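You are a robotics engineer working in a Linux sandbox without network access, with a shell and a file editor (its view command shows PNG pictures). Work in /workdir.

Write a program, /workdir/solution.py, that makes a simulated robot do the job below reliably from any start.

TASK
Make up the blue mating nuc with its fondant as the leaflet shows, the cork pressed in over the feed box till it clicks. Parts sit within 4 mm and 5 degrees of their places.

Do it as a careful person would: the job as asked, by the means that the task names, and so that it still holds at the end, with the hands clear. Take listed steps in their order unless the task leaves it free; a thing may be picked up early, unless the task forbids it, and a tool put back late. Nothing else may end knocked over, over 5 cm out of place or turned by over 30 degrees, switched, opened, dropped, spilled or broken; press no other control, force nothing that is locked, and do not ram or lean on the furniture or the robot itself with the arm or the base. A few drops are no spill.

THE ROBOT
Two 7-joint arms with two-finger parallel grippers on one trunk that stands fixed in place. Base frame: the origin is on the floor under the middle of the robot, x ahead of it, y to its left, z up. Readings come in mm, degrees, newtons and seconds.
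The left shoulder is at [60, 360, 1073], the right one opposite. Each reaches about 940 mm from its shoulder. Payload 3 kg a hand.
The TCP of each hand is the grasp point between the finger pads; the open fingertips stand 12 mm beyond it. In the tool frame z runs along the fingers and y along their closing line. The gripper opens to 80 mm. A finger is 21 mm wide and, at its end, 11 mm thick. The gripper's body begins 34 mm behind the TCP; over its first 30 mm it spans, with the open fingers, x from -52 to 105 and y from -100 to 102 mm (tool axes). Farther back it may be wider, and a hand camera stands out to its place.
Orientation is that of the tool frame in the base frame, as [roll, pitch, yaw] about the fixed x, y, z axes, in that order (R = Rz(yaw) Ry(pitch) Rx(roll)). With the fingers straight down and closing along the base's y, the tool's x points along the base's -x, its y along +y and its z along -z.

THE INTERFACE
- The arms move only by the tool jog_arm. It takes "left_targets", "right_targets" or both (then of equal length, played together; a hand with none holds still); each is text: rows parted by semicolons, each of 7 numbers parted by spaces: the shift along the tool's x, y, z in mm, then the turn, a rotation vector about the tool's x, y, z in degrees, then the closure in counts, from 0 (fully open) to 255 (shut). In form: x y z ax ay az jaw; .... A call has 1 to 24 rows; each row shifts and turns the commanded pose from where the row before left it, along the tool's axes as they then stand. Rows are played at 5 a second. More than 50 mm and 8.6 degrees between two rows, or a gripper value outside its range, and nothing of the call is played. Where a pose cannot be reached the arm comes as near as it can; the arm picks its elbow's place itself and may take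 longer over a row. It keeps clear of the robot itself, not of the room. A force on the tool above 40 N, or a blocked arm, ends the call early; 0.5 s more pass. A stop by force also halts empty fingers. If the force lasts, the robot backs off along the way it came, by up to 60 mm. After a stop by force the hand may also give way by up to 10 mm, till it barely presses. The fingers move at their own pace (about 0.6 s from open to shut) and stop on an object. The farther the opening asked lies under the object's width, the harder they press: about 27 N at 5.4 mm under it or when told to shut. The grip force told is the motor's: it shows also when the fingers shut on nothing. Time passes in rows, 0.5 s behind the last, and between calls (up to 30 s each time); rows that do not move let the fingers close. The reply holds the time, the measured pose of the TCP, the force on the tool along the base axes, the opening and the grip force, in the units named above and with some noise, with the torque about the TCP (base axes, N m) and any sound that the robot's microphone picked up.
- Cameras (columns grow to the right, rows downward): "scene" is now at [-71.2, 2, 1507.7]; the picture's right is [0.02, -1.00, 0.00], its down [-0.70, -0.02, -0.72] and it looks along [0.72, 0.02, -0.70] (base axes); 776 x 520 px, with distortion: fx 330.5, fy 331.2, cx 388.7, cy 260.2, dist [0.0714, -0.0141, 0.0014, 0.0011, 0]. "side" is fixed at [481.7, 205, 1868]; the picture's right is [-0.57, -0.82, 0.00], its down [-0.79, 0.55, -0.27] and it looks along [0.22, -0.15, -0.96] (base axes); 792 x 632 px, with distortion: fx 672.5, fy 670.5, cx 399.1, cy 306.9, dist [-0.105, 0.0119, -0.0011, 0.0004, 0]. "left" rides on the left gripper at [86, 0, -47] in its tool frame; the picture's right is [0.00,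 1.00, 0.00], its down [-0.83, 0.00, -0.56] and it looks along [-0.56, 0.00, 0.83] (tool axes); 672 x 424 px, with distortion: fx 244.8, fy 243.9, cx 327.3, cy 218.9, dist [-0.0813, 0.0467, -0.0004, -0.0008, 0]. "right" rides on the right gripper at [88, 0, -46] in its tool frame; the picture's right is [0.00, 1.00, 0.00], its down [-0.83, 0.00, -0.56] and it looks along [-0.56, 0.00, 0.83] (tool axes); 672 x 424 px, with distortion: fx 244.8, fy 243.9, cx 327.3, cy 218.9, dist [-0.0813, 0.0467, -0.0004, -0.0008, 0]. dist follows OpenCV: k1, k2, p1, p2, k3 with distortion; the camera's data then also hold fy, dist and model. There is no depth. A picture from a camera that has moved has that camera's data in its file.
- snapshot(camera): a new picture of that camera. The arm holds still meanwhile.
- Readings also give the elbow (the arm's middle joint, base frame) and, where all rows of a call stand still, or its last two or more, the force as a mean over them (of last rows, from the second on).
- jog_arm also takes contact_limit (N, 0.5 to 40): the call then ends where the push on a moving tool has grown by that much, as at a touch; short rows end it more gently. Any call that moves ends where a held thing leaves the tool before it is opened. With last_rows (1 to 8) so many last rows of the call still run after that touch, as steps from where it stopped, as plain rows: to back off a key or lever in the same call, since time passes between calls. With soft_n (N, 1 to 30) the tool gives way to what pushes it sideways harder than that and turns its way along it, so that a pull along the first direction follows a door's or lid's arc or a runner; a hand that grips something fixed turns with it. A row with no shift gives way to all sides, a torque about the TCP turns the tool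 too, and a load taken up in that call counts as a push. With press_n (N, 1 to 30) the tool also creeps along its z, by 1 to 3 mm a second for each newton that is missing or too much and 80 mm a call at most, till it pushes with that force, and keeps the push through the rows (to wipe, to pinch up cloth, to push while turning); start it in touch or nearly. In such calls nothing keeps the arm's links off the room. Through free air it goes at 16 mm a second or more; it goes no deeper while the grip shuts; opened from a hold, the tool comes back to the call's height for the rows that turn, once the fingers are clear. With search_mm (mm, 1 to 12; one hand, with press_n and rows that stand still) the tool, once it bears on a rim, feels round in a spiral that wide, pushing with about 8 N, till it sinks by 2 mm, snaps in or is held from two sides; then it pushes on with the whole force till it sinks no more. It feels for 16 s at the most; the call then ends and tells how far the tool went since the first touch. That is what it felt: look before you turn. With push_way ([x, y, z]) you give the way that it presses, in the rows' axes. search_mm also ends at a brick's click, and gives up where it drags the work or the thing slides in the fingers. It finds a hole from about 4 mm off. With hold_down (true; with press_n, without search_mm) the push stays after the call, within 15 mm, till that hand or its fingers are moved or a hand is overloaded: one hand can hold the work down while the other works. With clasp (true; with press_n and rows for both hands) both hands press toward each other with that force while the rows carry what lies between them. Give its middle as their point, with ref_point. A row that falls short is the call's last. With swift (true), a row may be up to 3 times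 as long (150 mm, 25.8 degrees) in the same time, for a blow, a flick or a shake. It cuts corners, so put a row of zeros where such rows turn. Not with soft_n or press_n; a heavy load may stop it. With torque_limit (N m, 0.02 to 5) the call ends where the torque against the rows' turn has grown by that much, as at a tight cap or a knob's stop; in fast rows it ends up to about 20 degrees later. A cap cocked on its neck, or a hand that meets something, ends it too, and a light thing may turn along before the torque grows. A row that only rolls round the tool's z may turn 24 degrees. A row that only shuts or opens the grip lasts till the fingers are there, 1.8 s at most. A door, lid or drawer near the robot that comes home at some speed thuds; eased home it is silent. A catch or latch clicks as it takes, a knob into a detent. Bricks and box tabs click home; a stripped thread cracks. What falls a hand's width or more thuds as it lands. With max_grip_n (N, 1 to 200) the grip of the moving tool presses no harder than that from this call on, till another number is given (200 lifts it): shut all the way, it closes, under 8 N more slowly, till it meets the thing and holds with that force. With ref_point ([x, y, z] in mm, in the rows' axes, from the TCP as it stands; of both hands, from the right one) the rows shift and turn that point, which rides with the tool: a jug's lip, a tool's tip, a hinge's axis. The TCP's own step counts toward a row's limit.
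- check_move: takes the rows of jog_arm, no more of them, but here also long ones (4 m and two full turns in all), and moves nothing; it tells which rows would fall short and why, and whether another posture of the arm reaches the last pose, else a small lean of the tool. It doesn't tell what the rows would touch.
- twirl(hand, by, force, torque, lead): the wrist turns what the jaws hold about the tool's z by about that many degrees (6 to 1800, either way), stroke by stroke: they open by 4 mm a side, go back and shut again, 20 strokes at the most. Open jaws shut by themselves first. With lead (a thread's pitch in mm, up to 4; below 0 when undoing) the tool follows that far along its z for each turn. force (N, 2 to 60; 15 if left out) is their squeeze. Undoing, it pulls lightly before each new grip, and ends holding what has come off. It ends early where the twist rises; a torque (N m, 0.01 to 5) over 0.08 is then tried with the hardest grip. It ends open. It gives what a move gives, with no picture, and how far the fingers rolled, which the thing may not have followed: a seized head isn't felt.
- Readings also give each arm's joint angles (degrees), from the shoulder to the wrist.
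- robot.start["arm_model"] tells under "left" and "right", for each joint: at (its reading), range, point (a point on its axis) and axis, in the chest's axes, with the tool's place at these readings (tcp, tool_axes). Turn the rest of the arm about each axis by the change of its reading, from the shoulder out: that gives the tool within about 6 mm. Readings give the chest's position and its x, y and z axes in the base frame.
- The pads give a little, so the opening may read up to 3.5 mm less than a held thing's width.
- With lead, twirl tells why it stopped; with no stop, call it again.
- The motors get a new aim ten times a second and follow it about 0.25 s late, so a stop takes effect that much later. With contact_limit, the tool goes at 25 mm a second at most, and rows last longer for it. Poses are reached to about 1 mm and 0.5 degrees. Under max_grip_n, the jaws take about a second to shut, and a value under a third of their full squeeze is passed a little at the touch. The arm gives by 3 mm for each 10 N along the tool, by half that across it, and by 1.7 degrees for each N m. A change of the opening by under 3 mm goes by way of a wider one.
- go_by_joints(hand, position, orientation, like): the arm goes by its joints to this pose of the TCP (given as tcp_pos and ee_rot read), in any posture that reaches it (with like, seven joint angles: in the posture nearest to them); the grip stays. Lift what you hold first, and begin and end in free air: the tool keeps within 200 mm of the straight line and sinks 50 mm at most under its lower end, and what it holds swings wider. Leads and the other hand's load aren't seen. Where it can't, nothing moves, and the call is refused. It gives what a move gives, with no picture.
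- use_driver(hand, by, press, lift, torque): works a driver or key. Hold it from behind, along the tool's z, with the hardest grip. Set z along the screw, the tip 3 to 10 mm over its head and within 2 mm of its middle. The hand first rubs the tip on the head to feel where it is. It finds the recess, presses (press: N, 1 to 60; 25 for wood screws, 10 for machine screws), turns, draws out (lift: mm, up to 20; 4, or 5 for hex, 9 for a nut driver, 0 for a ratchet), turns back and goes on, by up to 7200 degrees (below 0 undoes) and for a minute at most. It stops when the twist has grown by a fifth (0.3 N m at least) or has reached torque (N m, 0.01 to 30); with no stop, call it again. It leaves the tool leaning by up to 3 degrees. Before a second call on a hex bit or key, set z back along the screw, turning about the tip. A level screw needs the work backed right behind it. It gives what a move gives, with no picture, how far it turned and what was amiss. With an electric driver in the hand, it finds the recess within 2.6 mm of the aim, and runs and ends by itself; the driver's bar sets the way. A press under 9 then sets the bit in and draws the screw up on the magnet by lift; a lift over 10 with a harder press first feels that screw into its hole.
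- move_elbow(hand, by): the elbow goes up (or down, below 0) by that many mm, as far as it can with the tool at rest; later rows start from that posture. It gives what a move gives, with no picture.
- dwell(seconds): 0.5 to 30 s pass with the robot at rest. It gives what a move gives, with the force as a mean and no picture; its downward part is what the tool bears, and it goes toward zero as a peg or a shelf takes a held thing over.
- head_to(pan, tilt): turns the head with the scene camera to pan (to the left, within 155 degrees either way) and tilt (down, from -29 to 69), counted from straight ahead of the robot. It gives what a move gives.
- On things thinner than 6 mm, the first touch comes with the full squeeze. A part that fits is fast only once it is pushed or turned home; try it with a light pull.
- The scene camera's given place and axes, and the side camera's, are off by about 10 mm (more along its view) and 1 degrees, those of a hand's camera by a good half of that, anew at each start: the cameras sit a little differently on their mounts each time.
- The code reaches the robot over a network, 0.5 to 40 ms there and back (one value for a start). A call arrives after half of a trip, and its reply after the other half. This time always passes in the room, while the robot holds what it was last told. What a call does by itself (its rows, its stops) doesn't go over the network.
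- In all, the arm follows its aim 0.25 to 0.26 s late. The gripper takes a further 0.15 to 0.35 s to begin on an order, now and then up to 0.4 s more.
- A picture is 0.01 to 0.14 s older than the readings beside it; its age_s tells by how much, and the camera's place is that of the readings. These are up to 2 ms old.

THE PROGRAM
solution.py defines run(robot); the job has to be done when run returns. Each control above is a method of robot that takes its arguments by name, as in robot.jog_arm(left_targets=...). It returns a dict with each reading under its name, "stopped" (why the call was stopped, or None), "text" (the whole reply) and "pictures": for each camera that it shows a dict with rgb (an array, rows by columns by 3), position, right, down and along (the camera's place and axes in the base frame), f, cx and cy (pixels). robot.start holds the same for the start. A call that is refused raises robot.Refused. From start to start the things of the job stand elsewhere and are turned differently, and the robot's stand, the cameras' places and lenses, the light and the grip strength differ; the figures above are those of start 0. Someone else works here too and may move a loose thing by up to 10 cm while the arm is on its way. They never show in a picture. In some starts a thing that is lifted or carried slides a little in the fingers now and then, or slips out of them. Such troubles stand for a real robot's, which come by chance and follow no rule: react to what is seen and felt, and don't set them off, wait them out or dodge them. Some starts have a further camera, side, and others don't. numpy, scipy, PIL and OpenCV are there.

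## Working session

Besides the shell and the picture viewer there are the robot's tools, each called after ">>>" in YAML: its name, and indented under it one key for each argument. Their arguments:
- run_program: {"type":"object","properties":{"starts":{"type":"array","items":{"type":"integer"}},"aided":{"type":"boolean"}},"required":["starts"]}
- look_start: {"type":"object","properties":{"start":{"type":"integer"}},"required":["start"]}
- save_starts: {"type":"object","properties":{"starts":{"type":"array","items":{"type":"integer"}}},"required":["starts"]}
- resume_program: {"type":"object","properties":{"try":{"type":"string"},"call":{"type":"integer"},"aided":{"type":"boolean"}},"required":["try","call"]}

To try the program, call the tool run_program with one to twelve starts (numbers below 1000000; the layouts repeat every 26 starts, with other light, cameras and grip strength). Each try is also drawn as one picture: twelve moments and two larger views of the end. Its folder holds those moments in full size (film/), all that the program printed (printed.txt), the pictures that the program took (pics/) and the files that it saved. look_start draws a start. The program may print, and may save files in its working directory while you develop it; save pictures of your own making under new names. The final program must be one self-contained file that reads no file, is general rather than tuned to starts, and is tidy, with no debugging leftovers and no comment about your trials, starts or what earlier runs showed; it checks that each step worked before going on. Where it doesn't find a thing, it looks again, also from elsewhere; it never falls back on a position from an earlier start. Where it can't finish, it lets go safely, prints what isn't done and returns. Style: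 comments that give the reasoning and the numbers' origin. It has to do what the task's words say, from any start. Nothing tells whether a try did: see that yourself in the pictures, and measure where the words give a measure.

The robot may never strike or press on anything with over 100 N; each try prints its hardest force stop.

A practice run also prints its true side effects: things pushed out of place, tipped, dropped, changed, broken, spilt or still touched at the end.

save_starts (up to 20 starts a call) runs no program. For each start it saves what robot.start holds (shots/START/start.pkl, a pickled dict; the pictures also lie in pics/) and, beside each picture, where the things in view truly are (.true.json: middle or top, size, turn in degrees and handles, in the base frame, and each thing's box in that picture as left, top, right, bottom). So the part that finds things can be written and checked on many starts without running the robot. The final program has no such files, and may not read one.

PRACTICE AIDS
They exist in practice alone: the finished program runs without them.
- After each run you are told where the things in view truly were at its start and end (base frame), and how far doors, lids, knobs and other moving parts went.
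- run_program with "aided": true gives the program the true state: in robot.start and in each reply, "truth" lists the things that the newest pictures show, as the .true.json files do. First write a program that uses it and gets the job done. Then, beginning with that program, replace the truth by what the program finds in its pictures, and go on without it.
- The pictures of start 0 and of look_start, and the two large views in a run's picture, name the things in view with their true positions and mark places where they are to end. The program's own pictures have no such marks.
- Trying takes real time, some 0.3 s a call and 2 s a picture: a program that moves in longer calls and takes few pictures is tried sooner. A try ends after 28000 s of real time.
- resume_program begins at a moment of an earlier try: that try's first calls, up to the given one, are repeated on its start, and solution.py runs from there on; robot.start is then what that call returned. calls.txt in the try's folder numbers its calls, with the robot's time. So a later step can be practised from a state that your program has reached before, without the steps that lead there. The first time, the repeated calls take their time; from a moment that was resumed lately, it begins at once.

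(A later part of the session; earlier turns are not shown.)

```bash
cd /workdir && python3 dev/final.py tmp/final_check.py && sed -n 1,420p tmp/final_check.py
```

```text
2111 lines; longest 136
"""Makes up the blue mating nuc as the leaflet shows.

The order is: gate and vent screen, queen excluder, feed box, two fondant blocks, four comb frames,
inner cover, cork (pressed till it clicks), roof.

Every part is modelled by boxes and found by fitting their edges and colour to the pictures of the
two hand cameras, whose mounting errors are first measured on the nuc. For each part the program plans a
hand and a grip, checks from close up that the part is still there, takes it, measures how it
hangs in the fingers while the other hand watches, lowers it by feel, and looks where it came to rest.
After any trouble the hands are emptied, the bench is looked over afresh and the step is tried again.
A part that has slipped out is sought from all round, picked up as it lies and, if it has toppled,
passed to the other hand the right way up.
"""
import contextlib
import functools
import itertools

import cv2
import numpy as np
from scipy.spatial.transform import Rotation

# ---------------------------------------------------------------------------
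# Poses (4 x 4 matrices; mm and degrees throughout)
# ---------------------------------------------------------------------------
UP = np.array([0.0, 0.0, 1.0])


def shift(x=0.0, y=0.0, z=0.0):
    pose = np.eye(4)
    pose[:3, 3] = x, y, z
    return pose


def turn(x=0.0, y=0.0, z=0.0):
    """Pose that turns by the rotation vector (x, y, z)."""
    pose = np.eye(4)
    pose[:3, :3] = cv2.Rodrigues(np.radians([x, y, z], dtype=float))[0]
    return pose


def nudge(six):
    return shift(*six[:3]) @ turn(*six[3:])


def inverse(pose):
    back = np.eye(4)
    back[:3, :3] = pose[:3, :3].T
    back[:3, 3] = -pose[:3, :3].T @ pose[:3, 3]
    return back


def apply(pose, points):
    return np.asarray(points, float) @ pose[:3, :3].T + pose[:3, 3]


def apply_all(poses, points):
    return points @ poses[:, :3, :3].transpose(0, 2, 1) + poses[:, None, :3, 3]


def poses_of(rotations, places=0.0):
    poses = np.tile(np.eye(4), (len(rotations), 1, 1))
    poses[:, :3, :3], poses[:, :3, 3] = rotations.as_matrix(), places
    return poses


def raised(pose, by):
    return shift(z=by) @ pose


def six_of(pose):
    """Shift and rotation vector of a pose: the inverse of nudge."""
    return np.r_[pose[:3, 3], Rotation.from_matrix(pose[:3, :3]).as_rotvec(degrees=True)]


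def heading(pose):
    return np.degrees(np.arctan2(pose[1, 0], pose[0, 0]))


def upright(pose):
    return shift(*pose[:3, 3]) @ turn(z=heading(pose))


def wrap(angle):
    return (angle + 180.0) % 360.0 - 180.0


def span(reach, step):
    return np.arange(-reach, reach + step / 2, step)


def norm(vector):
    return float(np.linalg.norm(vector))


def unit(vectors):
    return vectors / (np.linalg.norm(vectors, axis=-1, keepdims=True) + 1e-9)


def square_to(axes, vectors):
    """The directions at right angles to the axes that are nearest to the vectors."""
    return unit(vectors - (vectors * axes).sum(-1, keepdims=True) * axes)


# ---------------------------------------------------------------------------
# Solids made of boxes
# ---------------------------------------------------------------------------
def box(x, y, z):
    """A box from three ranges; a single number stands for plus and minus that."""
    return np.array([(-r, r) if np.isscalar(r) else r for r in (x, y, z)], float).T


def corners(boxes):
    return np.array([corner for block in boxes for corner in itertools.product(*block.T)])


def carve(blocks, hollows):
    """The boxes that are left when the hollows are cut out of the blocks."""
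    for hollow in hollows:
        left = []
        for block in blocks:
            if np.any(block[0] >= hollow[1]) or np.any(block[1] <= hollow[0]):
                left.append(block)
                continue
            rest = block.copy()
            for axis, side in itertools.product((1, 0, 2), (0, 1)):
                if (rest[side, axis] - hollow[side, axis]) * (2 * side - 1) > 1e-6:
                    piece = rest.copy()
                    piece[1 - side, axis] = rest[side, axis] = hollow[side, axis]
                    left.append(piece)
        blocks = left
    return blocks


def cells(low, high, step):
    """The middles of the equal cells, about step long, between low and high."""
    count = max(1, round((high - low) / step))
    return low + (np.arange(count) + 0.5) * (high - low) / count


class Shape:
    """A solid, with sample points along its convex edges and within it for fitting it to pictures.

    rings are circular edges (x, y, z, radius, 1 if their face looks up or -1 if down); plain
    are boxes that belong to it but show no clean edges.
    """

    def __init__(self, blocks=(), hollows=(), rings=(), plain=(), step=4.0):
        solid = carve(list(blocks), hollows)
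        self.boxes = np.array(solid + list(plain))
        self.bounds = np.array([self.boxes[:, 0].min(0), self.boxes[:, 1].max(0)])
        self.middle, self.size = self.bounds.mean(0), self.bounds[1] - self.bounds[0]
        self.thin = self.size[0] < 4
        # Seen from anywhere, a point within the solid is covered by the solid's own colour.
        cell = norm(self.size) / 14
        core = [point for block in solid or plain
                for point in itertools.product(*(cells(low, high, cell) for low, high in block.T))]
        self.core = np.array(core)[np.argsort(np.arange(len(core)) * 0.618 % 1)[:90]]  # an even scatter
        points, ways, outs = [], [], []  # each point, its edge's direction, and the signs of its two faces
        for block, axis, sides in itertools.product(solid, range(3), itertools.product((0, 1), (0, 1))):
            across = [k for k in range(3) if k != axis]
            along = cells(*block[:, axis], step)
            row = np.zeros((len(along), 3))
            row[:, axis] = along
            row[:, across] = block[sides, across]
            # An edge is convex where just one of the four quadrants round it is solid.
            filled = np.zeros(len(row))
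            for quadrant in itertools.product((-0.1, 0.1), repeat=2):
                probe = row.copy()
                probe[:, across] += quadrant
                probe[:, axis] += 0.013
                filled += self.contains(probe)
            points += list(row[filled == 1])
            ways += [np.eye(3)[axis]] * int(np.sum(filled == 1))
            outs += [(2 * np.array(sides) - 1) @ np.eye(3)[across]] * int(np.sum(filled == 1))
        for x, y, z, radius, face in rings:
            for angle in np.linspace(0, 2 * np.pi, 40, endpoint=False):
                points.append([x + radius * np.cos(angle), y + radius * np.sin(angle), z])
                ways.append([-np.sin(angle), np.cos(angle), 0])
                outs.append([round(np.cos(angle)), round(np.sin(angle)), face])
        self.points, self.ways, self.outs = np.array(points), np.array(ways), np.array(outs)

    def apart(self, one, two):
        """How far its worst corner goes from one pose to the other."""
        points = corners([self.bounds])
        return np.linalg.norm(apply(one, points) - apply(two, points), axis=1).max()

    def contains(self, points):
        inside = (points[:, None] > self.boxes[:, 0]) & (points[:, None] < self.boxes[:, 1])
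        return inside.all(2).any(1)


def hidden(eye, points, pose, boxes, grow=0.0):
    """Which of the points the boxes (at that pose) hide from the eye."""
    back = inverse(pose)
    start = apply(back, eye)
    way = (apply(back, points) - start).T
    pace = 1 / np.where(np.abs(way) < 1e-9, 1e-9, way)[:, :, None]

    def hits(low, high, rays):
        one, two = (low - grow - start).T[:, None] * pace[:, rays], (high + grow - start).T[:, None] * pace[:, rays]
        enter, leave = np.minimum(one, two).max(0), np.maximum(one, two).min(0)
        return ((enter < leave) & (enter < 1) & (leave > 0)).any(1)

    # Most rays miss even the box round them all.
    hit = hits(boxes[:, 0].min(0)[None], boxes[:, 1].max(0)[None], slice(None))
    if hit.any():
        hit[hit] = hits(boxes[:, 0], boxes[:, 1], hit)
    return hit


def gap(pose_a, boxes_a, pose_b, boxes_b):
    """Least distance between two sets of boxes along a separating axis; below 0 if they overlap."""
    between = inverse(pose_a) @ pose_b
    spin = between[:3, :3]
    axes = np.vstack([np.eye(3), spin.T, np.cross(np.eye(3)[:, None], spin.T[None]).reshape(9, 3)])
    length = np.linalg.norm(axes, axis=1)
    axes = axes[length > 0.05] / length[length > 0.05, None]
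    apart = (apply(between, boxes_b.mean(1))[None] - boxes_a.mean(1)[:, None]) @ axes.T
    reach_a = (boxes_a[:, 1] - boxes_a[:, 0]) / 2 @ np.abs(axes).T
    reach_b = (boxes_b[:, 1] - boxes_b[:, 0]) / 2 @ np.abs(axes @ spin).T
    return float((np.abs(apart) - reach_a[:, None] - reach_b[None]).max(2).min())


# ---------------------------------------------------------------------------
# The kit. Sizes are measured on the parts; each has its origin under its middle.
# ---------------------------------------------------------------------------
TABLE = 740.0  # height of the bench
FLOOR, RIM = 12.0, 120.0  # heights of the nuc's floor and walls
DOWN = np.diag([-1.0, 1.0, -1.0, 1.0])  # the tool with its fingers down
TIP = 12.0  # the fingertips stand this far beyond the TCP
DEPTH = 20.0  # the fingers take this much of a part: the whole length of their pads

# Places along the nuc, whose x runs from the landing board to the vent.
GATE_X, EXCLUDER_X, FEED_X, VENT_X = -114.0, 32.2, 69.7, 114.0
FRAME_XS = -87.0, -54.0, -21.0, 12.0
HOLE_X = 70.0  # the cork's hole in the inner cover
SLOT_XS = -55.0, 0.0, 55.0  # the slots of the block that holds the three plates
NOTCH_XS = -67.5, -22.5, 22.5, 67.5  # the notches of the stand that holds the frames


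def slot(x, half_width, half_length, floor):
    return box((x - half_width, x + half_width), half_length, (floor, 200))


NUC = Shape([box(123, 71, (0, RIM))],
            [slot(0, 105, 55, FLOOR), slot(GATE_X, 2.2, 29.2, 8), slot(VENT_X, 2.2, 39.2, 50),
             slot(EXCLUDER_X, 2.2, 60, FLOOR), slot(GATE_X, 10, 15, 104), slot(VENT_X, 10, 15, 104),
             *(slot(x, 11.2, 64.3, 109) for x in FRAME_XS)],
            plain=[box((-147, -123), 30, (0, 12))])
BLOCK = Shape([box(85, 45, (0, 26))], [slot(x, 2.2, 46, 6) for x in SLOT_XS])
STAND = Shape([box(90, 66, (0, 112))],
              [slot(0, 91, 54, 20), slot(0, 78, 54, -1), *(slot(x, 11, 67, 108) for x in NOTCH_XS)])
GATE = Shape([box(1.5, 28, (0, 110))], step=2.0)
VENT = Shape([box(1.5, 38, (0, 68))], step=2.0)
EXCLUDER = Shape([box(1.5, 59, (0, 106))], step=3.0)
FEED_BOX = Shape([box(34, 54, (0, 100))], [slot(0, 31.5, 51.5, 4)])
FONDANT = Shape([box(25.2, 20.2, (0.3, 85.2))], step=3.0)  # 52 x 42 x 86; its rounded edges show 0.8 further in
FRAME = Shape([box(10, 63, (84, 94))], plain=[box(6, 52, (0, 84))], step=3.0)
COVER = Shape([box(123, 71, (0, 21))], [slot(0, 113, 61, 5)], rings=[(HOLE_X, 0, 5, 12, 1)])
HANDLE = Shape([box(46, 10, (36, 58))])
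ROOF = Shape([box(131, 79, (0, 36))], [box(125, 73, (-1, 30))], plain=list(HANDLE.boxes))
# The cork's head is 33 across and 15 high, on a plug 21.6 across and 5 high.
CORK = Shape(rings=[(0, 0, 20, 16.5, 1), (0, 0, 5, 16.5, -1), (0, 0, 0, 10.8, -1)],
             plain=[box(7.6, 7.6, (0, 5)), *(box(16.5 * np.cos(a), 16.5 * np.sin(a), (5, 20)) for a in np.radians(range(15, 90, 15)))])

# Colours as ranges of hue, saturation and brightness, all taken against the grey bench.
BLUE = (188, 218), (0.28, 1), (0.25, 9)
RED = (-10, 14), (0.45, 1), (0.3, 9)
YELLOW = (37, 52), (0.52, 1), (0.4, 9)
ORANGE = (13, 32), (0.6, 1), (0.4, 9)
PINE = (28, 42), (0.27, 0.62), (0.7, 9)
TAN = (21, 32), (0.4, 0.66), (0.5, 9)
BROWN = (14, 35), (0.26, 0.72), (0.2, 1.3)
WHITE = (10, 70), (0.035, 0.3), (0.9, 9), (-180, 180), (0, 0.08), (1.7, 9)  # creamy, or neutral where it glares
BLACK = (-180, 180), (0, 0.6), (0, 0.6)
GREY = (-180, 180), (0, 0.12), (0.45, 1.4)
WAX = (33, 48), (0.6, 1), (0.3, 9)
SHADED_WHITE = (-180, 180), (0, 0.12), (1.3, 9)

# Once a part has fallen, the details count that tell which way up it is, and the colours of all its sides.
IN_DETAIL = {
    GATE: (Shape([box(1.5, 28, (0, 110))], [box(2, (y - 4.5, y + 4.5), (4.5, 13.5)) for y in (-14, 0, 14)], step=2.0), RED),
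    FEED_BOX: (Shape(FEED_BOX.boxes, [box(35, (y - 12, y + 12), (84, 92)) for y in (-29.5, 0, 29.5)]), ORANGE),
    FRAME: (Shape([box(10, 63, (84, 94)), box(10, 50, (0, 84))], [box(x, 44, (6, 84)) for x in ((-11, -9), (9, 11))], step=3.0),
            PINE + WAX),
    ROOF: (Shape(ROOF.boxes), WHITE + SHADED_WHITE),
}


class Grip:
    """A way to pinch a part, with a price for its drawbacks.

    take is the tool's pose in the part's frame as the fingers close, hold its pose once the part hangs from them.
    """

    def __init__(self, take, hold, width, price):
        self.take, self.hold, self.width, self.price = take, hold, width, price


def pinches(point, across, width, most_lean, price=0.0, most_roll=0):
    """Grips from above with the fingertips at point, closing along the heading across.

    The hand may lean about its closing line, which keeps the pads flat on the part. For more
    reach it may also roll the other way; then the part swings in line with the pads as it is lifted.
    """
    grips = []
    for half, lean, roll in itertools.product((90, -90), span(most_lean, 5), span(most_roll, 5)):
        tips = shift(*point) @ turn(z=across + half) @ DOWN
        rest = turn(y=lean) @ shift(z=-TIP)
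        grips.append(Grip(tips @ turn(x=roll) @ rest, tips @ rest, width, price + abs(lean) / 10 + roll ** 2 / 12))
    return grips


def plate_grips(shape):
    """Pinches on a plate's top edge; shallow ones, or toward an end, are easier to reach but less sure."""
    end = shape.size[1] / 2 - 13
    return [grip for y in np.linspace(-end, end, 5) for less in (0, 7)
            for grip in pinches((0, y, shape.size[2] - DEPTH + less), 0, 3, 50, abs(y) / 10 + less)]


def any_pinches(shape):
    """Pinches from all sides across any two opposite faces; dear if the pads hold little, or hold it far from its middle."""
    grips = []
    for axis, onto in enumerate((turn(z=90), np.eye(4), turn(x=90))):
        across = np.eye(3)[axis]
        plane = np.array(list(itertools.product(*([0] if k == axis else cells(*shape.bounds[:, k], 1.5) for k in range(3)))))
        for low, high in sorted({tuple(slab[:, axis]) for slab in (shape.bounds, *shape.boxes)}):
            solid = [shape.contains(plane + across * level + 0.01) for level in (low - 0.3, low + 0.3, high - 0.3, high + 0.3)]
            face, width = plane[~solid[0] & solid[1] & solid[2] & ~solid[3]], high - low
            if width > 76 or len(face) < 20:
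                continue
            for angle, half in itertools.product(range(0, 360, 15), (0, 180)):
                frame = shift(*across * (low + high) / 2) @ onto @ turn(y=angle) @ turn(z=half)
                x, _, z = apply(inverse(frame), face).T
                for along, depth in itertools.product(cells(x.min() - 9, x.max() + 9, max(12, np.ptp(x) / 8)), (16, 8, 3)):
                    # A pad is 18 wide; each point of the face stands for 2.25 square mm.
                    under = z[np.abs(x - along) < 9]
                    tip = under.min(initial=999) - 0.75 + depth
                    take, area = frame @ shift(along, 0, tip - TIP), 2.25 * np.sum(under < tip)
                    if area > 48 and gap(take, hand_boxes(width + 2), np.eye(4), shape.boxes) > 0.9:
                        grips.append(Grip(take, take, width, 3 + 300 / area + norm(take[:3, 3] - shape.middle) / 20))
    spins = [turn(z=angle) for angle in (range(0, 90, 15) if shape is CORK else [0])]  # what is round has faces all round
    return [Grip(spin @ grip.take, spin @ grip.hold, grip.width, grip.price) for spin in spins for grip in grips]


def lid_presses(top):
    """Presses along the sides and at the ends of the cover or the roof, clear of its rim, hole or handle."""
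    spots = [((x, y, top), 0) for x in (-55, 0, 55) for y in (-42, 42)] + [((x, 0, top), 90) for x in (-94, 94)]
    return [grip for point, across in spots for grip in pinches(point, across, 50, 40, norm(point[:2]) / 40)]


class Thing:
    """A thing on the bench. Its pose is None while it is not known; base is the thing that it stands in.

    Some are laid out in a holder, at one of its berths. twins are the turns that leave it the same.
    presses are ways to set the spread fingertips on its top, to slide it.
    astray is None unless it may have fallen; then it is the point near which it went.
    """

    def __init__(self, name, shape, colour, grips=(), holder=None, berths=(), twins=2, presses=()):
        self.name, self.shape, self.colour, self.grips, self.presses = name, shape, colour, grips, presses
        self.holder, self.berths = holder, berths
        self.twins = np.array([turn(z=360 * k / twins) for k in range(twins)])
        self.pose = self.base = self.astray = None

    def lose(self, near):
        """Note that it may lie any way up somewhere near that point."""
        self.pose, self.base, self.astray = None, None, np.array(near)
        self.shape, self.colour = IN_DETAIL.get(self.shape, (self.shape, self.colour))

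    def spare_grips(self):
        return any_pinches(self.shape)

    @property
    def placed(self):
        return self.base not in (None, self.holder)

    def rides_on(self, other):
        return self.base is not None and (self.base is other or self.base.rides_on(other))

    def nearest_twin(self, pose, like):
        return max(pose @ self.twins, key=lambda twin: np.trace(twin[:3, :3].T @ like[:3, :3]))


class Kit:
    def __init__(self):
        self.nuc = Thing("nuc", NUC, BLUE, twins=1)
        self.block = Thing("slotted block", BLOCK, BROWN)
        self.stand = Thing("frame stand", STAND, BROWN)
        slots, notches = [shift(x, 0, 6) for x in SLOT_XS], [shift(x, 0, 24) for x in NOTCH_XS]
        self.gate = Thing("entrance gate", GATE, RED, plate_grips(GATE), self.block, slots)
        self.vent = Thing("vent screen", VENT, BLACK, plate_grips(VENT), self.block, slots)
        self.excluder = Thing("queen excluder", EXCLUDER, YELLOW, plate_grips(EXCLUDER), self.block, slots)
        level = FEED_BOX.size[2] - DEPTH
        walls = [((x, 0, level), 0) for x in (-32.7, 32.7)] + [((0, y, level), 90) for y in (-52.7, 52.7)]
        self.feed_box = Thing("feed box", FEED_BOX, ORANGE, pinches((0, 0, level), 0, 68, 30)
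                              + [grip for point, across in walls for grip in pinches(point, across, 2.5, 30, 3)])
        # In the feed box there is room for the fingers only beside a block's narrow way, and only above its top.
        grips = pinches((0, 0, 71), 90, 42, 35) + pinches((0, 0, 71), 0, 52, 35, 20)
        presses = pinches((0, 0, 86), 90, 12, 0) + pinches((0, 0, 86), 0, 12, 0)
        self.fondant = [Thing("fondant block", FONDANT, WHITE, grips, presses=presses) for _ in range(2)]
        grips = [grip for y in (0, -36, 36) for grip in pinches((0, y, 80), 0, 20, 20, abs(y) / 4)]
        self.frames = [Thing("comb frame", FRAME, PINE, grips, self.stand, notches) for _ in range(4)]
        rims = [((x, y, 7), 90, abs(x) / 30) for x in span(80, 40) for y in (-66, 66)]
        rims += [((x, 0, 7), 0, 4) for x in (-118, 118)]
        grips = [grip for point, across, price in rims for grip in pinches(point, across, 10, 25, price, 5)]
        self.cover = Thing("inner cover", COVER, PINE, grips, twins=1, presses=lid_presses(5))
        self.cork = Thing("cork", CORK, TAN, twins=12,
                          grips=[grip for across in range(0, 180, 15) for z in (7, 11)
                                 for grip in pinches((0, 0, z), across, 33, 40, z - 7)])
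        grips = [grip for z in (38, 41, 44) for x in span(25, 25)
                 for grip in pinches((x, 0, z), 90, 20, 25, (z - 38) / 2 + abs(x) / 8, 10)]
        self.roof = Thing("roof", ROOF, WHITE, grips, presses=lid_presses(36))
        self.lids = self.cover, self.roof
        # The most conspicuous come first: what is found helps to rule out look-alikes.
        self.things = [self.nuc, self.roof, self.cover, *self.frames, self.stand, self.feed_box,
                       self.excluder, self.gate, self.block, self.vent, *self.fondant, self.cork]

    @property
```

```bash
cd /workdir && sed -n 420,830p tmp/final_check.py
```

```text
    @property
    def known(self):
        return [thing for thing in self.things if thing.pose is not None]

    def around(self, *but):
        """The (pose, boxes) of all known things but the given ones."""
        return [(thing.pose, thing.shape.boxes) for thing in self.known if thing not in but]

    def relocate(self, thing, pose):
        """Give a thing a new pose; what stands in it goes along."""
        if thing.pose is not None:
            pose = thing.nearest_twin(pose, thing.pose)
            for rider in self.known:
                if rider.rides_on(thing):
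                    rider.pose = pose @ inverse(thing.pose) @ rider.pose
        thing.pose = pose

    @property
    def cruise(self):
        """A height that clears everything, even with a load that has slid in the fingers."""
        tops = [apply(thing.pose, corners([thing.shape.bounds]))[:, 2].max() for thing in self.known]
        return max([TABLE + RIM, *tops]) + 35


# ---------------------------------------------------------------------------
# Pictures, and fitting shapes to their edges
# ---------------------------------------------------------------------------
def sample(image, pixels):
    """Bilinear values of an image at an array of (column, row) places."""
    count = pixels.size // 2
    grid = np.zeros((count // 200 + 1, 200, 2), np.float32)  # remap takes no very long rows
    grid.reshape(-1, 2)[:count] = pixels.reshape(-1, 2)
    values = cv2.remap(image, grid, None, cv2.INTER_LINEAR, borderMode=cv2.BORDER_REPLICATE)
    return values.reshape(-1, *image.shape[2:])[:count].reshape(pixels.shape[:-1] + image.shape[2:])


def directions(image, blur):
    """Edge directions as (cos, sin) of their double angle, faded out under a slope of 0.03 a pixel."""
    smooth = cv2.GaussianBlur(image, (0, 0), 0.7)
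    gx, gy = (np.atleast_3d(cv2.Sobel(smooth, cv2.CV_32F, *order, scale=0.125)) for order in ((1, 0), (0, 1)))
    xx, yy, xy = (gx * gx).mean(2), (gy * gy).mean(2), (gx * gy).mean(2)
    return cv2.GaussianBlur(np.dstack([xx - yy, 2 * xy]) / (xx + yy + 0.03 ** 2)[..., None], (0, 0), blur)


class Camera:
    """What is learnt about a hand camera: its mounting error, and the colour that it gives the grey bench."""

    def __init__(self):
        self.error = np.eye(4)
        self.grey = None


class View:
    """One picture of a hand camera; screens are the (pose, boxes) of the hands that block the sight."""

    def __init__(self, picture, camera, screens):
        self.camera, self.screens = camera, screens
        self.told = shift(*picture["position"])
        axes = np.array([picture["right"], picture["down"], picture["along"]], float).T
        self.told[:3, :3] = Rotation.from_matrix(axes).as_matrix()
        self.focal = np.array([picture["f"], picture.get("fy", picture["f"])], float)
        self.middle = np.array([picture["cx"], picture["cy"]], float)
        self.dist = np.array(picture.get("dist", np.zeros(5)), float)
        self.rgb = np.asarray(picture["rgb"], np.float32)
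        self.size = np.array(self.rgb.shape[1::-1])
        self.maps = {}

    @property
    def pose(self):
        return self.told @ self.camera.error

    def project(self, points, pose=None):
        """Pixels of base points. Points behind or far beside the camera land off the picture."""
        back = inverse(self.pose if pose is None else pose)
        local = back[:3, :3] @ np.reshape(points, (-1, 3)).T + back[:3, 3:]
        x, y = np.clip(local[:2] / np.maximum(local[2], 1.0), -3, 3)
        k1, k2, p1, p2, k3 = self.dist
        r2 = x * x + y * y
        capped = np.minimum(r2, 3.0)  # the lens polynomial holds only out to the picture's corners
        radial = 1 + capped * (k1 + capped * (k2 + capped * k3)) + 2 * p1 * y + 2 * p2 * x
        pixels = np.empty((len(x), 2))
        pixels[:, 0] = (x * radial + p2 * r2) * self.focal[0] + self.middle[0]
        pixels[:, 1] = (y * radial + p1 * r2) * self.focal[1] + self.middle[1]
        return pixels.reshape(*np.shape(points)[:-1], 2)

    def within(self, pixels, margin=4):
        column, row = pixels[..., 0], pixels[..., 1]
        return (column > margin) & (row > margin) & (column < self.size[0] - 1 - margin) & (row < self.size[1] - 1 - margin)

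    def sees(self, points, others=()):
        """Which base points are in the picture, clear of the hands and of the other things."""
        seen = self.within(self.project(points))
        eye = self.pose[:3, 3]
        for pose, boxes in self.screens:
            seen[seen] = ~hidden(eye, points[seen], pose, boxes, grow=1.5)
        for pose, boxes in others:
            seen[seen] = ~hidden(eye, points[seen], pose, boxes, grow=-0.2)
        return seen

    def outline(self, shape, pose, others=()):
        """Indices of the shape's edge points that this view would show at that pose."""
        return np.flatnonzero(self.sees(apply(pose, shape.points), [(pose, shape.boxes), *others]))

    def bench_colour(self):
        """The commonest colour on the bench's plane."""
        grid = np.array(list(itertools.product(range(560, 1000, 20), range(-500, 500, 20), [TABLE])))
        colours = sample(cv2.GaussianBlur(self.rgb, (0, 0), 1.5), self.project(grid[self.sees(grid)]))
        casts = np.log(colours[:, ::2] + 1) - np.log(colours[:, 1:2] + 1)
        alike = np.linalg.norm(casts[:, None] - casts, axis=2) < 0.025
        return np.median(colours[alike[alike.sum(1).argmax()]], 0)

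    def tint(self, colour):
        """1 where the picture has that colour, else 0."""
        if colour not in self.maps:
            hsv = cv2.cvtColor(cv2.GaussianBlur(self.rgb, (0, 0), 0.7) / self.camera.grey, cv2.COLOR_RGB2HSV)
            self.maps[colour] = np.zeros(hsv.shape[:2], np.float32)
            for low, high in np.reshape(colour, (-1, 3, 2)).transpose(0, 2, 1):
                hsv[..., 0] = low[0] + (hsv[..., 0] - low[0]) % 360
                self.maps[colour][((hsv >= low) & (hsv <= high)).all(2)] = 1
        return self.maps[colour]

    def values(self, image, points):
        """What an image of this view holds at base points; 0 outside it."""
        pixels = self.project(points)
        return sample(image, pixels) * self.within(pixels, 0)

    def without(self, image, things):
        """A copy of an image of this view with those things and the hand's own fingers blanked out."""
        image, (hand, boxes) = image.copy(), self.screens[0]
        hulls = [apply(thing.pose, FRAME.points if thing.shape is FRAME else corners([thing.shape.bounds])) for thing in things]
        for hull in hulls + [apply(hand, corners([finger])) for finger in boxes[:8]]:
            cv2.fillConvexPoly(image, cv2.convexHull(self.project(hull).round().astype(np.int32)), 0)
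        return image

    def grain(self, blur):
        """The picture's edge directions. Logarithms make them the same in dim and bright light."""
        if blur not in self.maps:
            self.maps[blur] = directions(np.log(self.rgb + 15), blur)
        return self.maps[blur]

    def agreement(self, shape, some, poses, grain):
        """For each pose, how well the grain runs along some edge points of the shape (-1 to 1)."""
        pixels = self.project(apply_all(poses, shape.points[some]))
        along = self.project(apply_all(poses, shape.points[some] + shape.ways[some])) - pixels
        tx, ty = along[..., 0], along[..., 1]
        field = sample(grain, pixels)
        score = ((ty * ty - tx * tx) * field[..., 0] - 2 * tx * ty * field[..., 1]) / (tx * tx + ty * ty + 1e-9)
        # An edge counts only if one of its faces is turned to the camera.
        eyes = (self.pose[:3, 3] - poses[:, None, :3, 3]) @ poses[:, :3, :3]
        facing = ((eyes - shape.points[some]) * shape.outs[some] > 0).any(2)
        return (score * facing * self.within(pixels)).sum(1) / (facing.sum(1) + 1)

    def edges(self, points, ways, reach):
        """Look across each edge point for a colour step within reach pixels.

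        Gives which points have one, and for those the step's pixel and the edge's normal.
        """
        pixels = self.project(points)
        along = self.project(points + ways) - pixels
        along /= np.linalg.norm(along, axis=1, keepdims=True) + 1e-9
        normal = along[:, ::-1] * [1, -1]
        steps = np.arange(-reach - 1, reach + 1.01, 0.5)
        line = pixels[:, None] + normal[:, None] * steps[:, None]
        colour = sum(sample(self.rgb, line + k * along[:, None]) for k in (-1, 0, 1)) / 3
        slope = np.linalg.norm(colour[:, 2:] - colour[:, :-2], axis=2)
        before, here, after = slope[:, :-2], slope[:, 1:-1], slope[:, 2:]
        offsets = steps[2:-2]
        # 4 grey levels a pixel lies above the cameras' grain; near steps count more than far ones.
        worth = np.sqrt(here) * np.exp(-(offsets / reach) ** 2) * ((here >= before) & (here > after) & (here > 4))
        rows, best = np.arange(len(points)), worth.argmax(1)
        found = worth[rows, best] > 0
        a, b, c = before[rows, best], here[rows, best], after[rows, best]
        offset = offsets[best] + 0.25 * (a - c) / np.minimum(a - 2 * b + c, -1e-6)
        return found, (pixels + normal * offset[:, None])[found], normal[found]


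def spread(pose, frame, ranges):
    """All poses on a grid round pose; ranges maps a freedom of frame (0 to 5) to its values."""
    local = inverse(frame) @ pose
    grid = np.zeros((int(np.prod([len(v) for v in ranges.values()])), 6))
    grid[:, list(ranges)] = list(itertools.product(*ranges.values()))
    return frame @ poses_of(Rotation.from_rotvec(grid[:, 3:], degrees=True), grid[:, :3]) @ local


def sweep(views, shape, pose, frame, ranges, blur, others=()):
    """The pose of the grid whose edges agree best with the views."""
    poses = spread(pose, frame, ranges)
    total = np.zeros(len(poses))
    for view in views:
        shown = view.outline(shape, pose, others)
        if len(shown):
            few = shown[::len(shown) // 150 + 1]
            total += len(shown) * view.agreement(shape, few, poses, view.grain(blur))
    return poses[total.argmax()] if total.any() else pose


def matches(view, shape, pose, reach, others=()):
    """Edge points of the shape that are found in the view, their pixels and normals; and how many were sought."""
    shown = view.outline(shape, pose, others)
    if not len(shown):
        return np.zeros((0, 3)), np.zeros((0, 2)), np.zeros((0, 2)), 0
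    found, pixels, normals = view.edges(apply(pose, shape.points[shown]), shape.ways[shown] @ pose[:3, :3].T, reach)
    return shape.points[shown][found], pixels, normals, len(shown)


def solve(misses, start, sigma, noise):
    """Gauss-Newton on pixel misses with Cauchy weights and a prior of sigma round zero."""
    x = start.copy()
    free = np.flatnonzero(sigma > 0)
    base = misses(x)
    slopes = np.array([(misses(x + 0.01 * np.eye(len(x))[k]) - base) / 0.01 for k in free]).T
    for _ in range(6):
        miss = base + slopes @ (x - start)[free]
        # Neighbouring points err together, so each counts as a quarter of a measurement.
        weight = 0.25 / (noise ** 2 + miss ** 2)
        stiff = (slopes.T * weight) @ slopes + np.diag(sigma[free] ** -2.0)
        x[free] -= np.linalg.solve(stiff, slopes.T @ (weight * miss) + x[free] / sigma[free] ** 2)
    return x


def refine(views, shape, pose, frame, sigma, others=(), reaches=(3, 2, 1.5, 1.5), first=None):
    """Fit the pose to the views' edges, moving it in frame with a prior of sigma (6 numbers).

    The fit begins at first, if given, while the prior stays centred on pose.
    """
    local = inverse(frame) @ pose
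    x = np.zeros(6) if first is None else six_of(inverse(frame) @ first @ inverse(local))
    for reach in reaches:
        seen = [(view, *matches(view, shape, frame @ nudge(x) @ local, reach, others)) for view in views]

        def misses(six):
            moved = frame @ nudge(six) @ local
            return np.concatenate([((view.project(apply(moved, points)) - pixels) * normals).sum(1)
                                   for view, points, pixels, normals, _ in seen])

        x = solve(misses, x, np.array(sigma, float), reach / 5)
    return frame @ nudge(x) @ local


def support(views, shape, pose, others=()):
    """The share of the shape's visible edge points that have an edge within 0.8 pixels."""
    hits = sought = 0
    for view in views:
        points, pixels, normals, count = matches(view, shape, pose, 1.5, others)
        hits += np.sum(np.abs(((view.project(apply(pose, points)) - pixels) * normals).sum(1)) < 0.8)
        sought += count
    return hits / max(sought, 12)


def calibrate(views, shape, pose):
    """Find the cameras' mounting errors together with the pose of a shape that stands on the table.

    Each view is first fitted by itself, since the errors (about 6 mm and 0.6 degrees)
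    put the edges further off than they can be matched in one go.
    """
    cameras = list(dict.fromkeys(view.camera for view in views))
    own = []
    for view in views:
        alone = sweep([view], shape, pose, pose, {0: span(21, 3), 1: span(21, 3), 2: span(8, 4), 5: span(3, 1.5)}, 2.0)
        own.append(refine([view], shape, alone, alone, [9, 9, 9, 2, 2, 2], reaches=(5, 4, 3, 2, 1.5)))
    x = np.zeros(6 + 6 * len(cameras))
    sigma = np.array([30, 30, 0, 0, 0, 10] + [8, 8, 8, 1, 1, 1] * len(cameras), float)
    for noise in (5, 2, 0.6, 0.3, 0.3):
        seen = [(view, *matches(view, shape, alone, 1.5)) for view, alone in zip(views, own)]

        def misses(every):
            errors = {camera: nudge(six) for camera, six in zip(cameras, every[6:].reshape(-1, 6))}
            moved = pose @ nudge(every[:6])
            return np.concatenate([
                ((view.project(apply(moved, points), view.told @ errors[view.camera]) - pixels) * normals).sum(1)
                for view, points, pixels, normals, _ in seen])

        x = solve(misses, x, sigma, noise)
        if noise < 1:
            own = [pose @ nudge(x[:6])] * len(views)
            for camera, six in zip(cameras, x[6:].reshape(-1, 6)):
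                camera.error = nudge(six)
    return own[0]


def tints(views, thing, pose, others):
    """For each point of the thing's core that is in sight, whether it has the thing's colour."""
    core = apply(pose, thing.shape.core)
    return np.concatenate([view.values(view.tint(thing.colour), core)[view.sees(core, others)] for view in views])


def credit(views, thing, pose, others):
    """How well the views bear out the thing at that pose, by its edges and its colour (0 to 1)."""
    shown = tints(views, thing, pose, others)
    # With under a sixth of it in sight a thing counts as less and less seen.
    colour = shown.sum() / max(len(shown), len(thing.shape.core) / 6)
    return min(1.0, colour / 0.8) * support(views, thing.shape, pose, others)


def proposals(view, tint, thing, rest, centre, reach, count):
    """The likeliest poses of the thing within reach of centre.

    tint marks its colour in the view; rest is its pose but for place and heading.
    """
    shape = thing.shape
    grid = np.array(list(itertools.product(centre[0] + span(reach[0], 6), centre[1] + span(reach[1], 6), [0.0])))
    core = apply(rest, shape.core[np.linspace(0, len(shape.core) - 1, 24).astype(int)])
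    # First by colour alone, with the points spun round so that the heading does not matter.
    spun = np.array([apply(turn(z=137.5 * k), point) for k, point in enumerate(core)])
    share = view.values(tint, grid[:, None] + spun).mean(1)
    grid, share = grid[share > 0.08], share[share > 0.08]
    # The same colour all round speaks for something larger, such as the leaflet.
    top = apply(rest, shape.middle)
    ring = np.array([apply(turn(z=angle), [0.75 * norm(shape.size), 0, top[2]]) for angle in range(0, 360, 30)])
    alone = 1 - 0.9 * view.values(tint, grid[:, None] + ring).mean(1)
    best = np.argsort(-share * alone)[:1200]
    grid, alone = grid[best], alone[best]
    # Then for each heading, in steps that move a corner by 10 mm.
    found = np.zeros((0, 5))
    for yaw in np.arange(0, 360 / len(thing.twins), min(10.0, np.degrees(20 / norm(shape.size[:2])))):
        share = view.values(tint, grid[:, None] + apply(turn(z=yaw), core)).mean(1)
        found = np.vstack([found, np.c_[share * alone, grid, np.full(len(grid), yaw)][share > 0.45]])
    if not len(found):
        return []
    found = found[np.argsort(-found[:, 0])[:5000]]
    poses = poses_of(Rotation.from_euler("z", found[:, 4:], degrees=True), found[:, 1:4]) @ rest
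    # Last by the edges that show from half of all sides, blurred by half a step of the grid.
    eyes = [top + [250 * x, 250 * y, 400] for x in (-1, 1) for y in (-1, 1)]
    hid = sum(hidden(eye, apply(rest, shape.points), rest, shape.boxes, grow=-0.2).astype(int) for eye in eyes)
    shown = np.flatnonzero(hid <= 2)
    blur = float(np.clip(round(3 * view.focal[0] / (view.pose[2, 3] - top[2])), 2, 6))
    grain = view.grain(blur) / 2 + directions(tint, blur)  # the outline of its colour tells the most
    score = found[:, 0] * view.agreement(shape, shown[::len(shown) // 90 + 1], poses, grain)
    chosen = []
    while len(chosen) < count and score.max() > 0:
        best = score.argmax()
        chosen.append(poses[best])
        score[(np.linalg.norm(found[:, 1:3] - found[best, 1:3], axis=1) < 16)
              & (np.abs(wrap((found[:, 4] - found[best, 4]) * len(thing.twins))) < 30 * len(thing.twins))] = 0
    return chosen


def fit_resting(views, thing, pose, others, reach=4.0):
    """Fit a thing that rests within about reach mm of pose."""
    shape = thing.shape
    frame = shift(*pose[:3, 3]) @ turn(z=heading(pose))
    swing = 0.0 if shape is CORK else min(6.0, np.degrees(2 * reach / norm(shape.size[:2])))
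    lean = 2.0 if shape.thin else 0.0  # a plate leans that far in its slot
    ranges = {0: span(reach, reach / 3), 1: span(reach, reach / 3), 4: np.unique([-lean, 0, lean]),
              5: np.unique(np.linspace(-swing, swing, 5))}
    first = sweep(views, shape, pose, frame, ranges, 1.2, others)
    return refine(views, shape, first, frame, [3, 3, 0, 0, lean / 2, swing], others)


def fit_in_berth(views, thing, berth, others):
    """Fit a plate that stands in a slot, or a frame that hangs in a notch: it can only slide along it and lean."""
    lean = 2.0 if thing.shape.thin else 0.0
    first = sweep(views, thing.shape, berth, berth, {1: span(9, 1.5), 4: np.unique([-lean, 0, lean])}, 1.2, others)
    fits = [refine(views, thing.shape, berth, berth, [0.7, 4, 0, 0, lean, 0.3], others, first=pose)
            for pose in (first, berth @ turn(y=lean), berth @ turn(y=-lean))]
    # Thin things have few edges to place them by, so the middle of the berth is preferred.
    return max(fits, key=lambda pose: credit(views, thing, pose, others) - norm((pose - berth)[:3, 3]) / 60)


# ---------------------------------------------------------------------------
# The arms
# ---------------------------------------------------------------------------
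# The hand camera in the tool frame, from the robot's data sheet.
CAMERA = shift(87, 0, -47) @ turn(y=-34.25) @ turn(z=90)


class Trouble(Exception):
    """A step did not go as planned."""


class Lost(Exception):
    """A part is gone for good, so that another try is of no use."""


def tool(point, yaw, lean=0.0):
    """Tool pose with the fingers down, then tipped toward the camera's side. At yaw 0 the camera is nearest the robot."""
    return shift(*point) @ turn(z=yaw) @ DOWN @ turn(y=lean)


def camera_at(eye, yaw, lean):
    """Tool pose that puts the camera at eye. It looks straight down at a lean of 34 degrees."""
    pose = tool([0, 0, 0], yaw, lean)
    return shift(*(eye - apply(pose, CAMERA[:3, 3]))) @ pose


@functools.cache
def hand_boxes(width):
    """Fingers, body and camera of a hand in its tool frame (data sheet; the fingers thicken upward)."""
    half = width / 2
    finger = [box(10.5, (half, half + thick), heights)
              for thick, heights in ((12, (4, TIP)), (16, (-6, 4)), (21, (-20, -6)), (27, (-34, -20)))]
    body = [box(25, 102, (-46, -34)), box((-43, 38), 72, (-46, -38)), box(33, 102, (-46, -38)),
            box((-53, 49), 72, (-100, -45)), box(41, 102, (-100, -45)),
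            box((72, 105), 18, (-70, -44)), box((0, 95), 15, (-110, -60)), box(55, 55, (-210, -100))]
    return np.array(finger + [np.sort(b * [1, -1, 1], 0) for b in finger] + body)


HAND = corners(hand_boxes(80))
# The forearm is 116 thick and rounded at the wrist, where its bracket stands out to 132 (from the head camera's pictures).
FOREARM = np.array([box((-back, length), (-58, side), half) for back, half in ((58, 22), (44, 44), (22, 58))
                    for length, side in ((393, 58), (200, 132))])


class Rig:
    """The robot with its latest readings."""

    def __init__(self, robot):
        self.robot, self.last = robot, robot.start
        self.left, self.right = Arm(self, "left", 1), Arm(self, "right", -1)
        self.left.other, self.right.other = self.right, self.left
        self.arms = self.left, self.right
```

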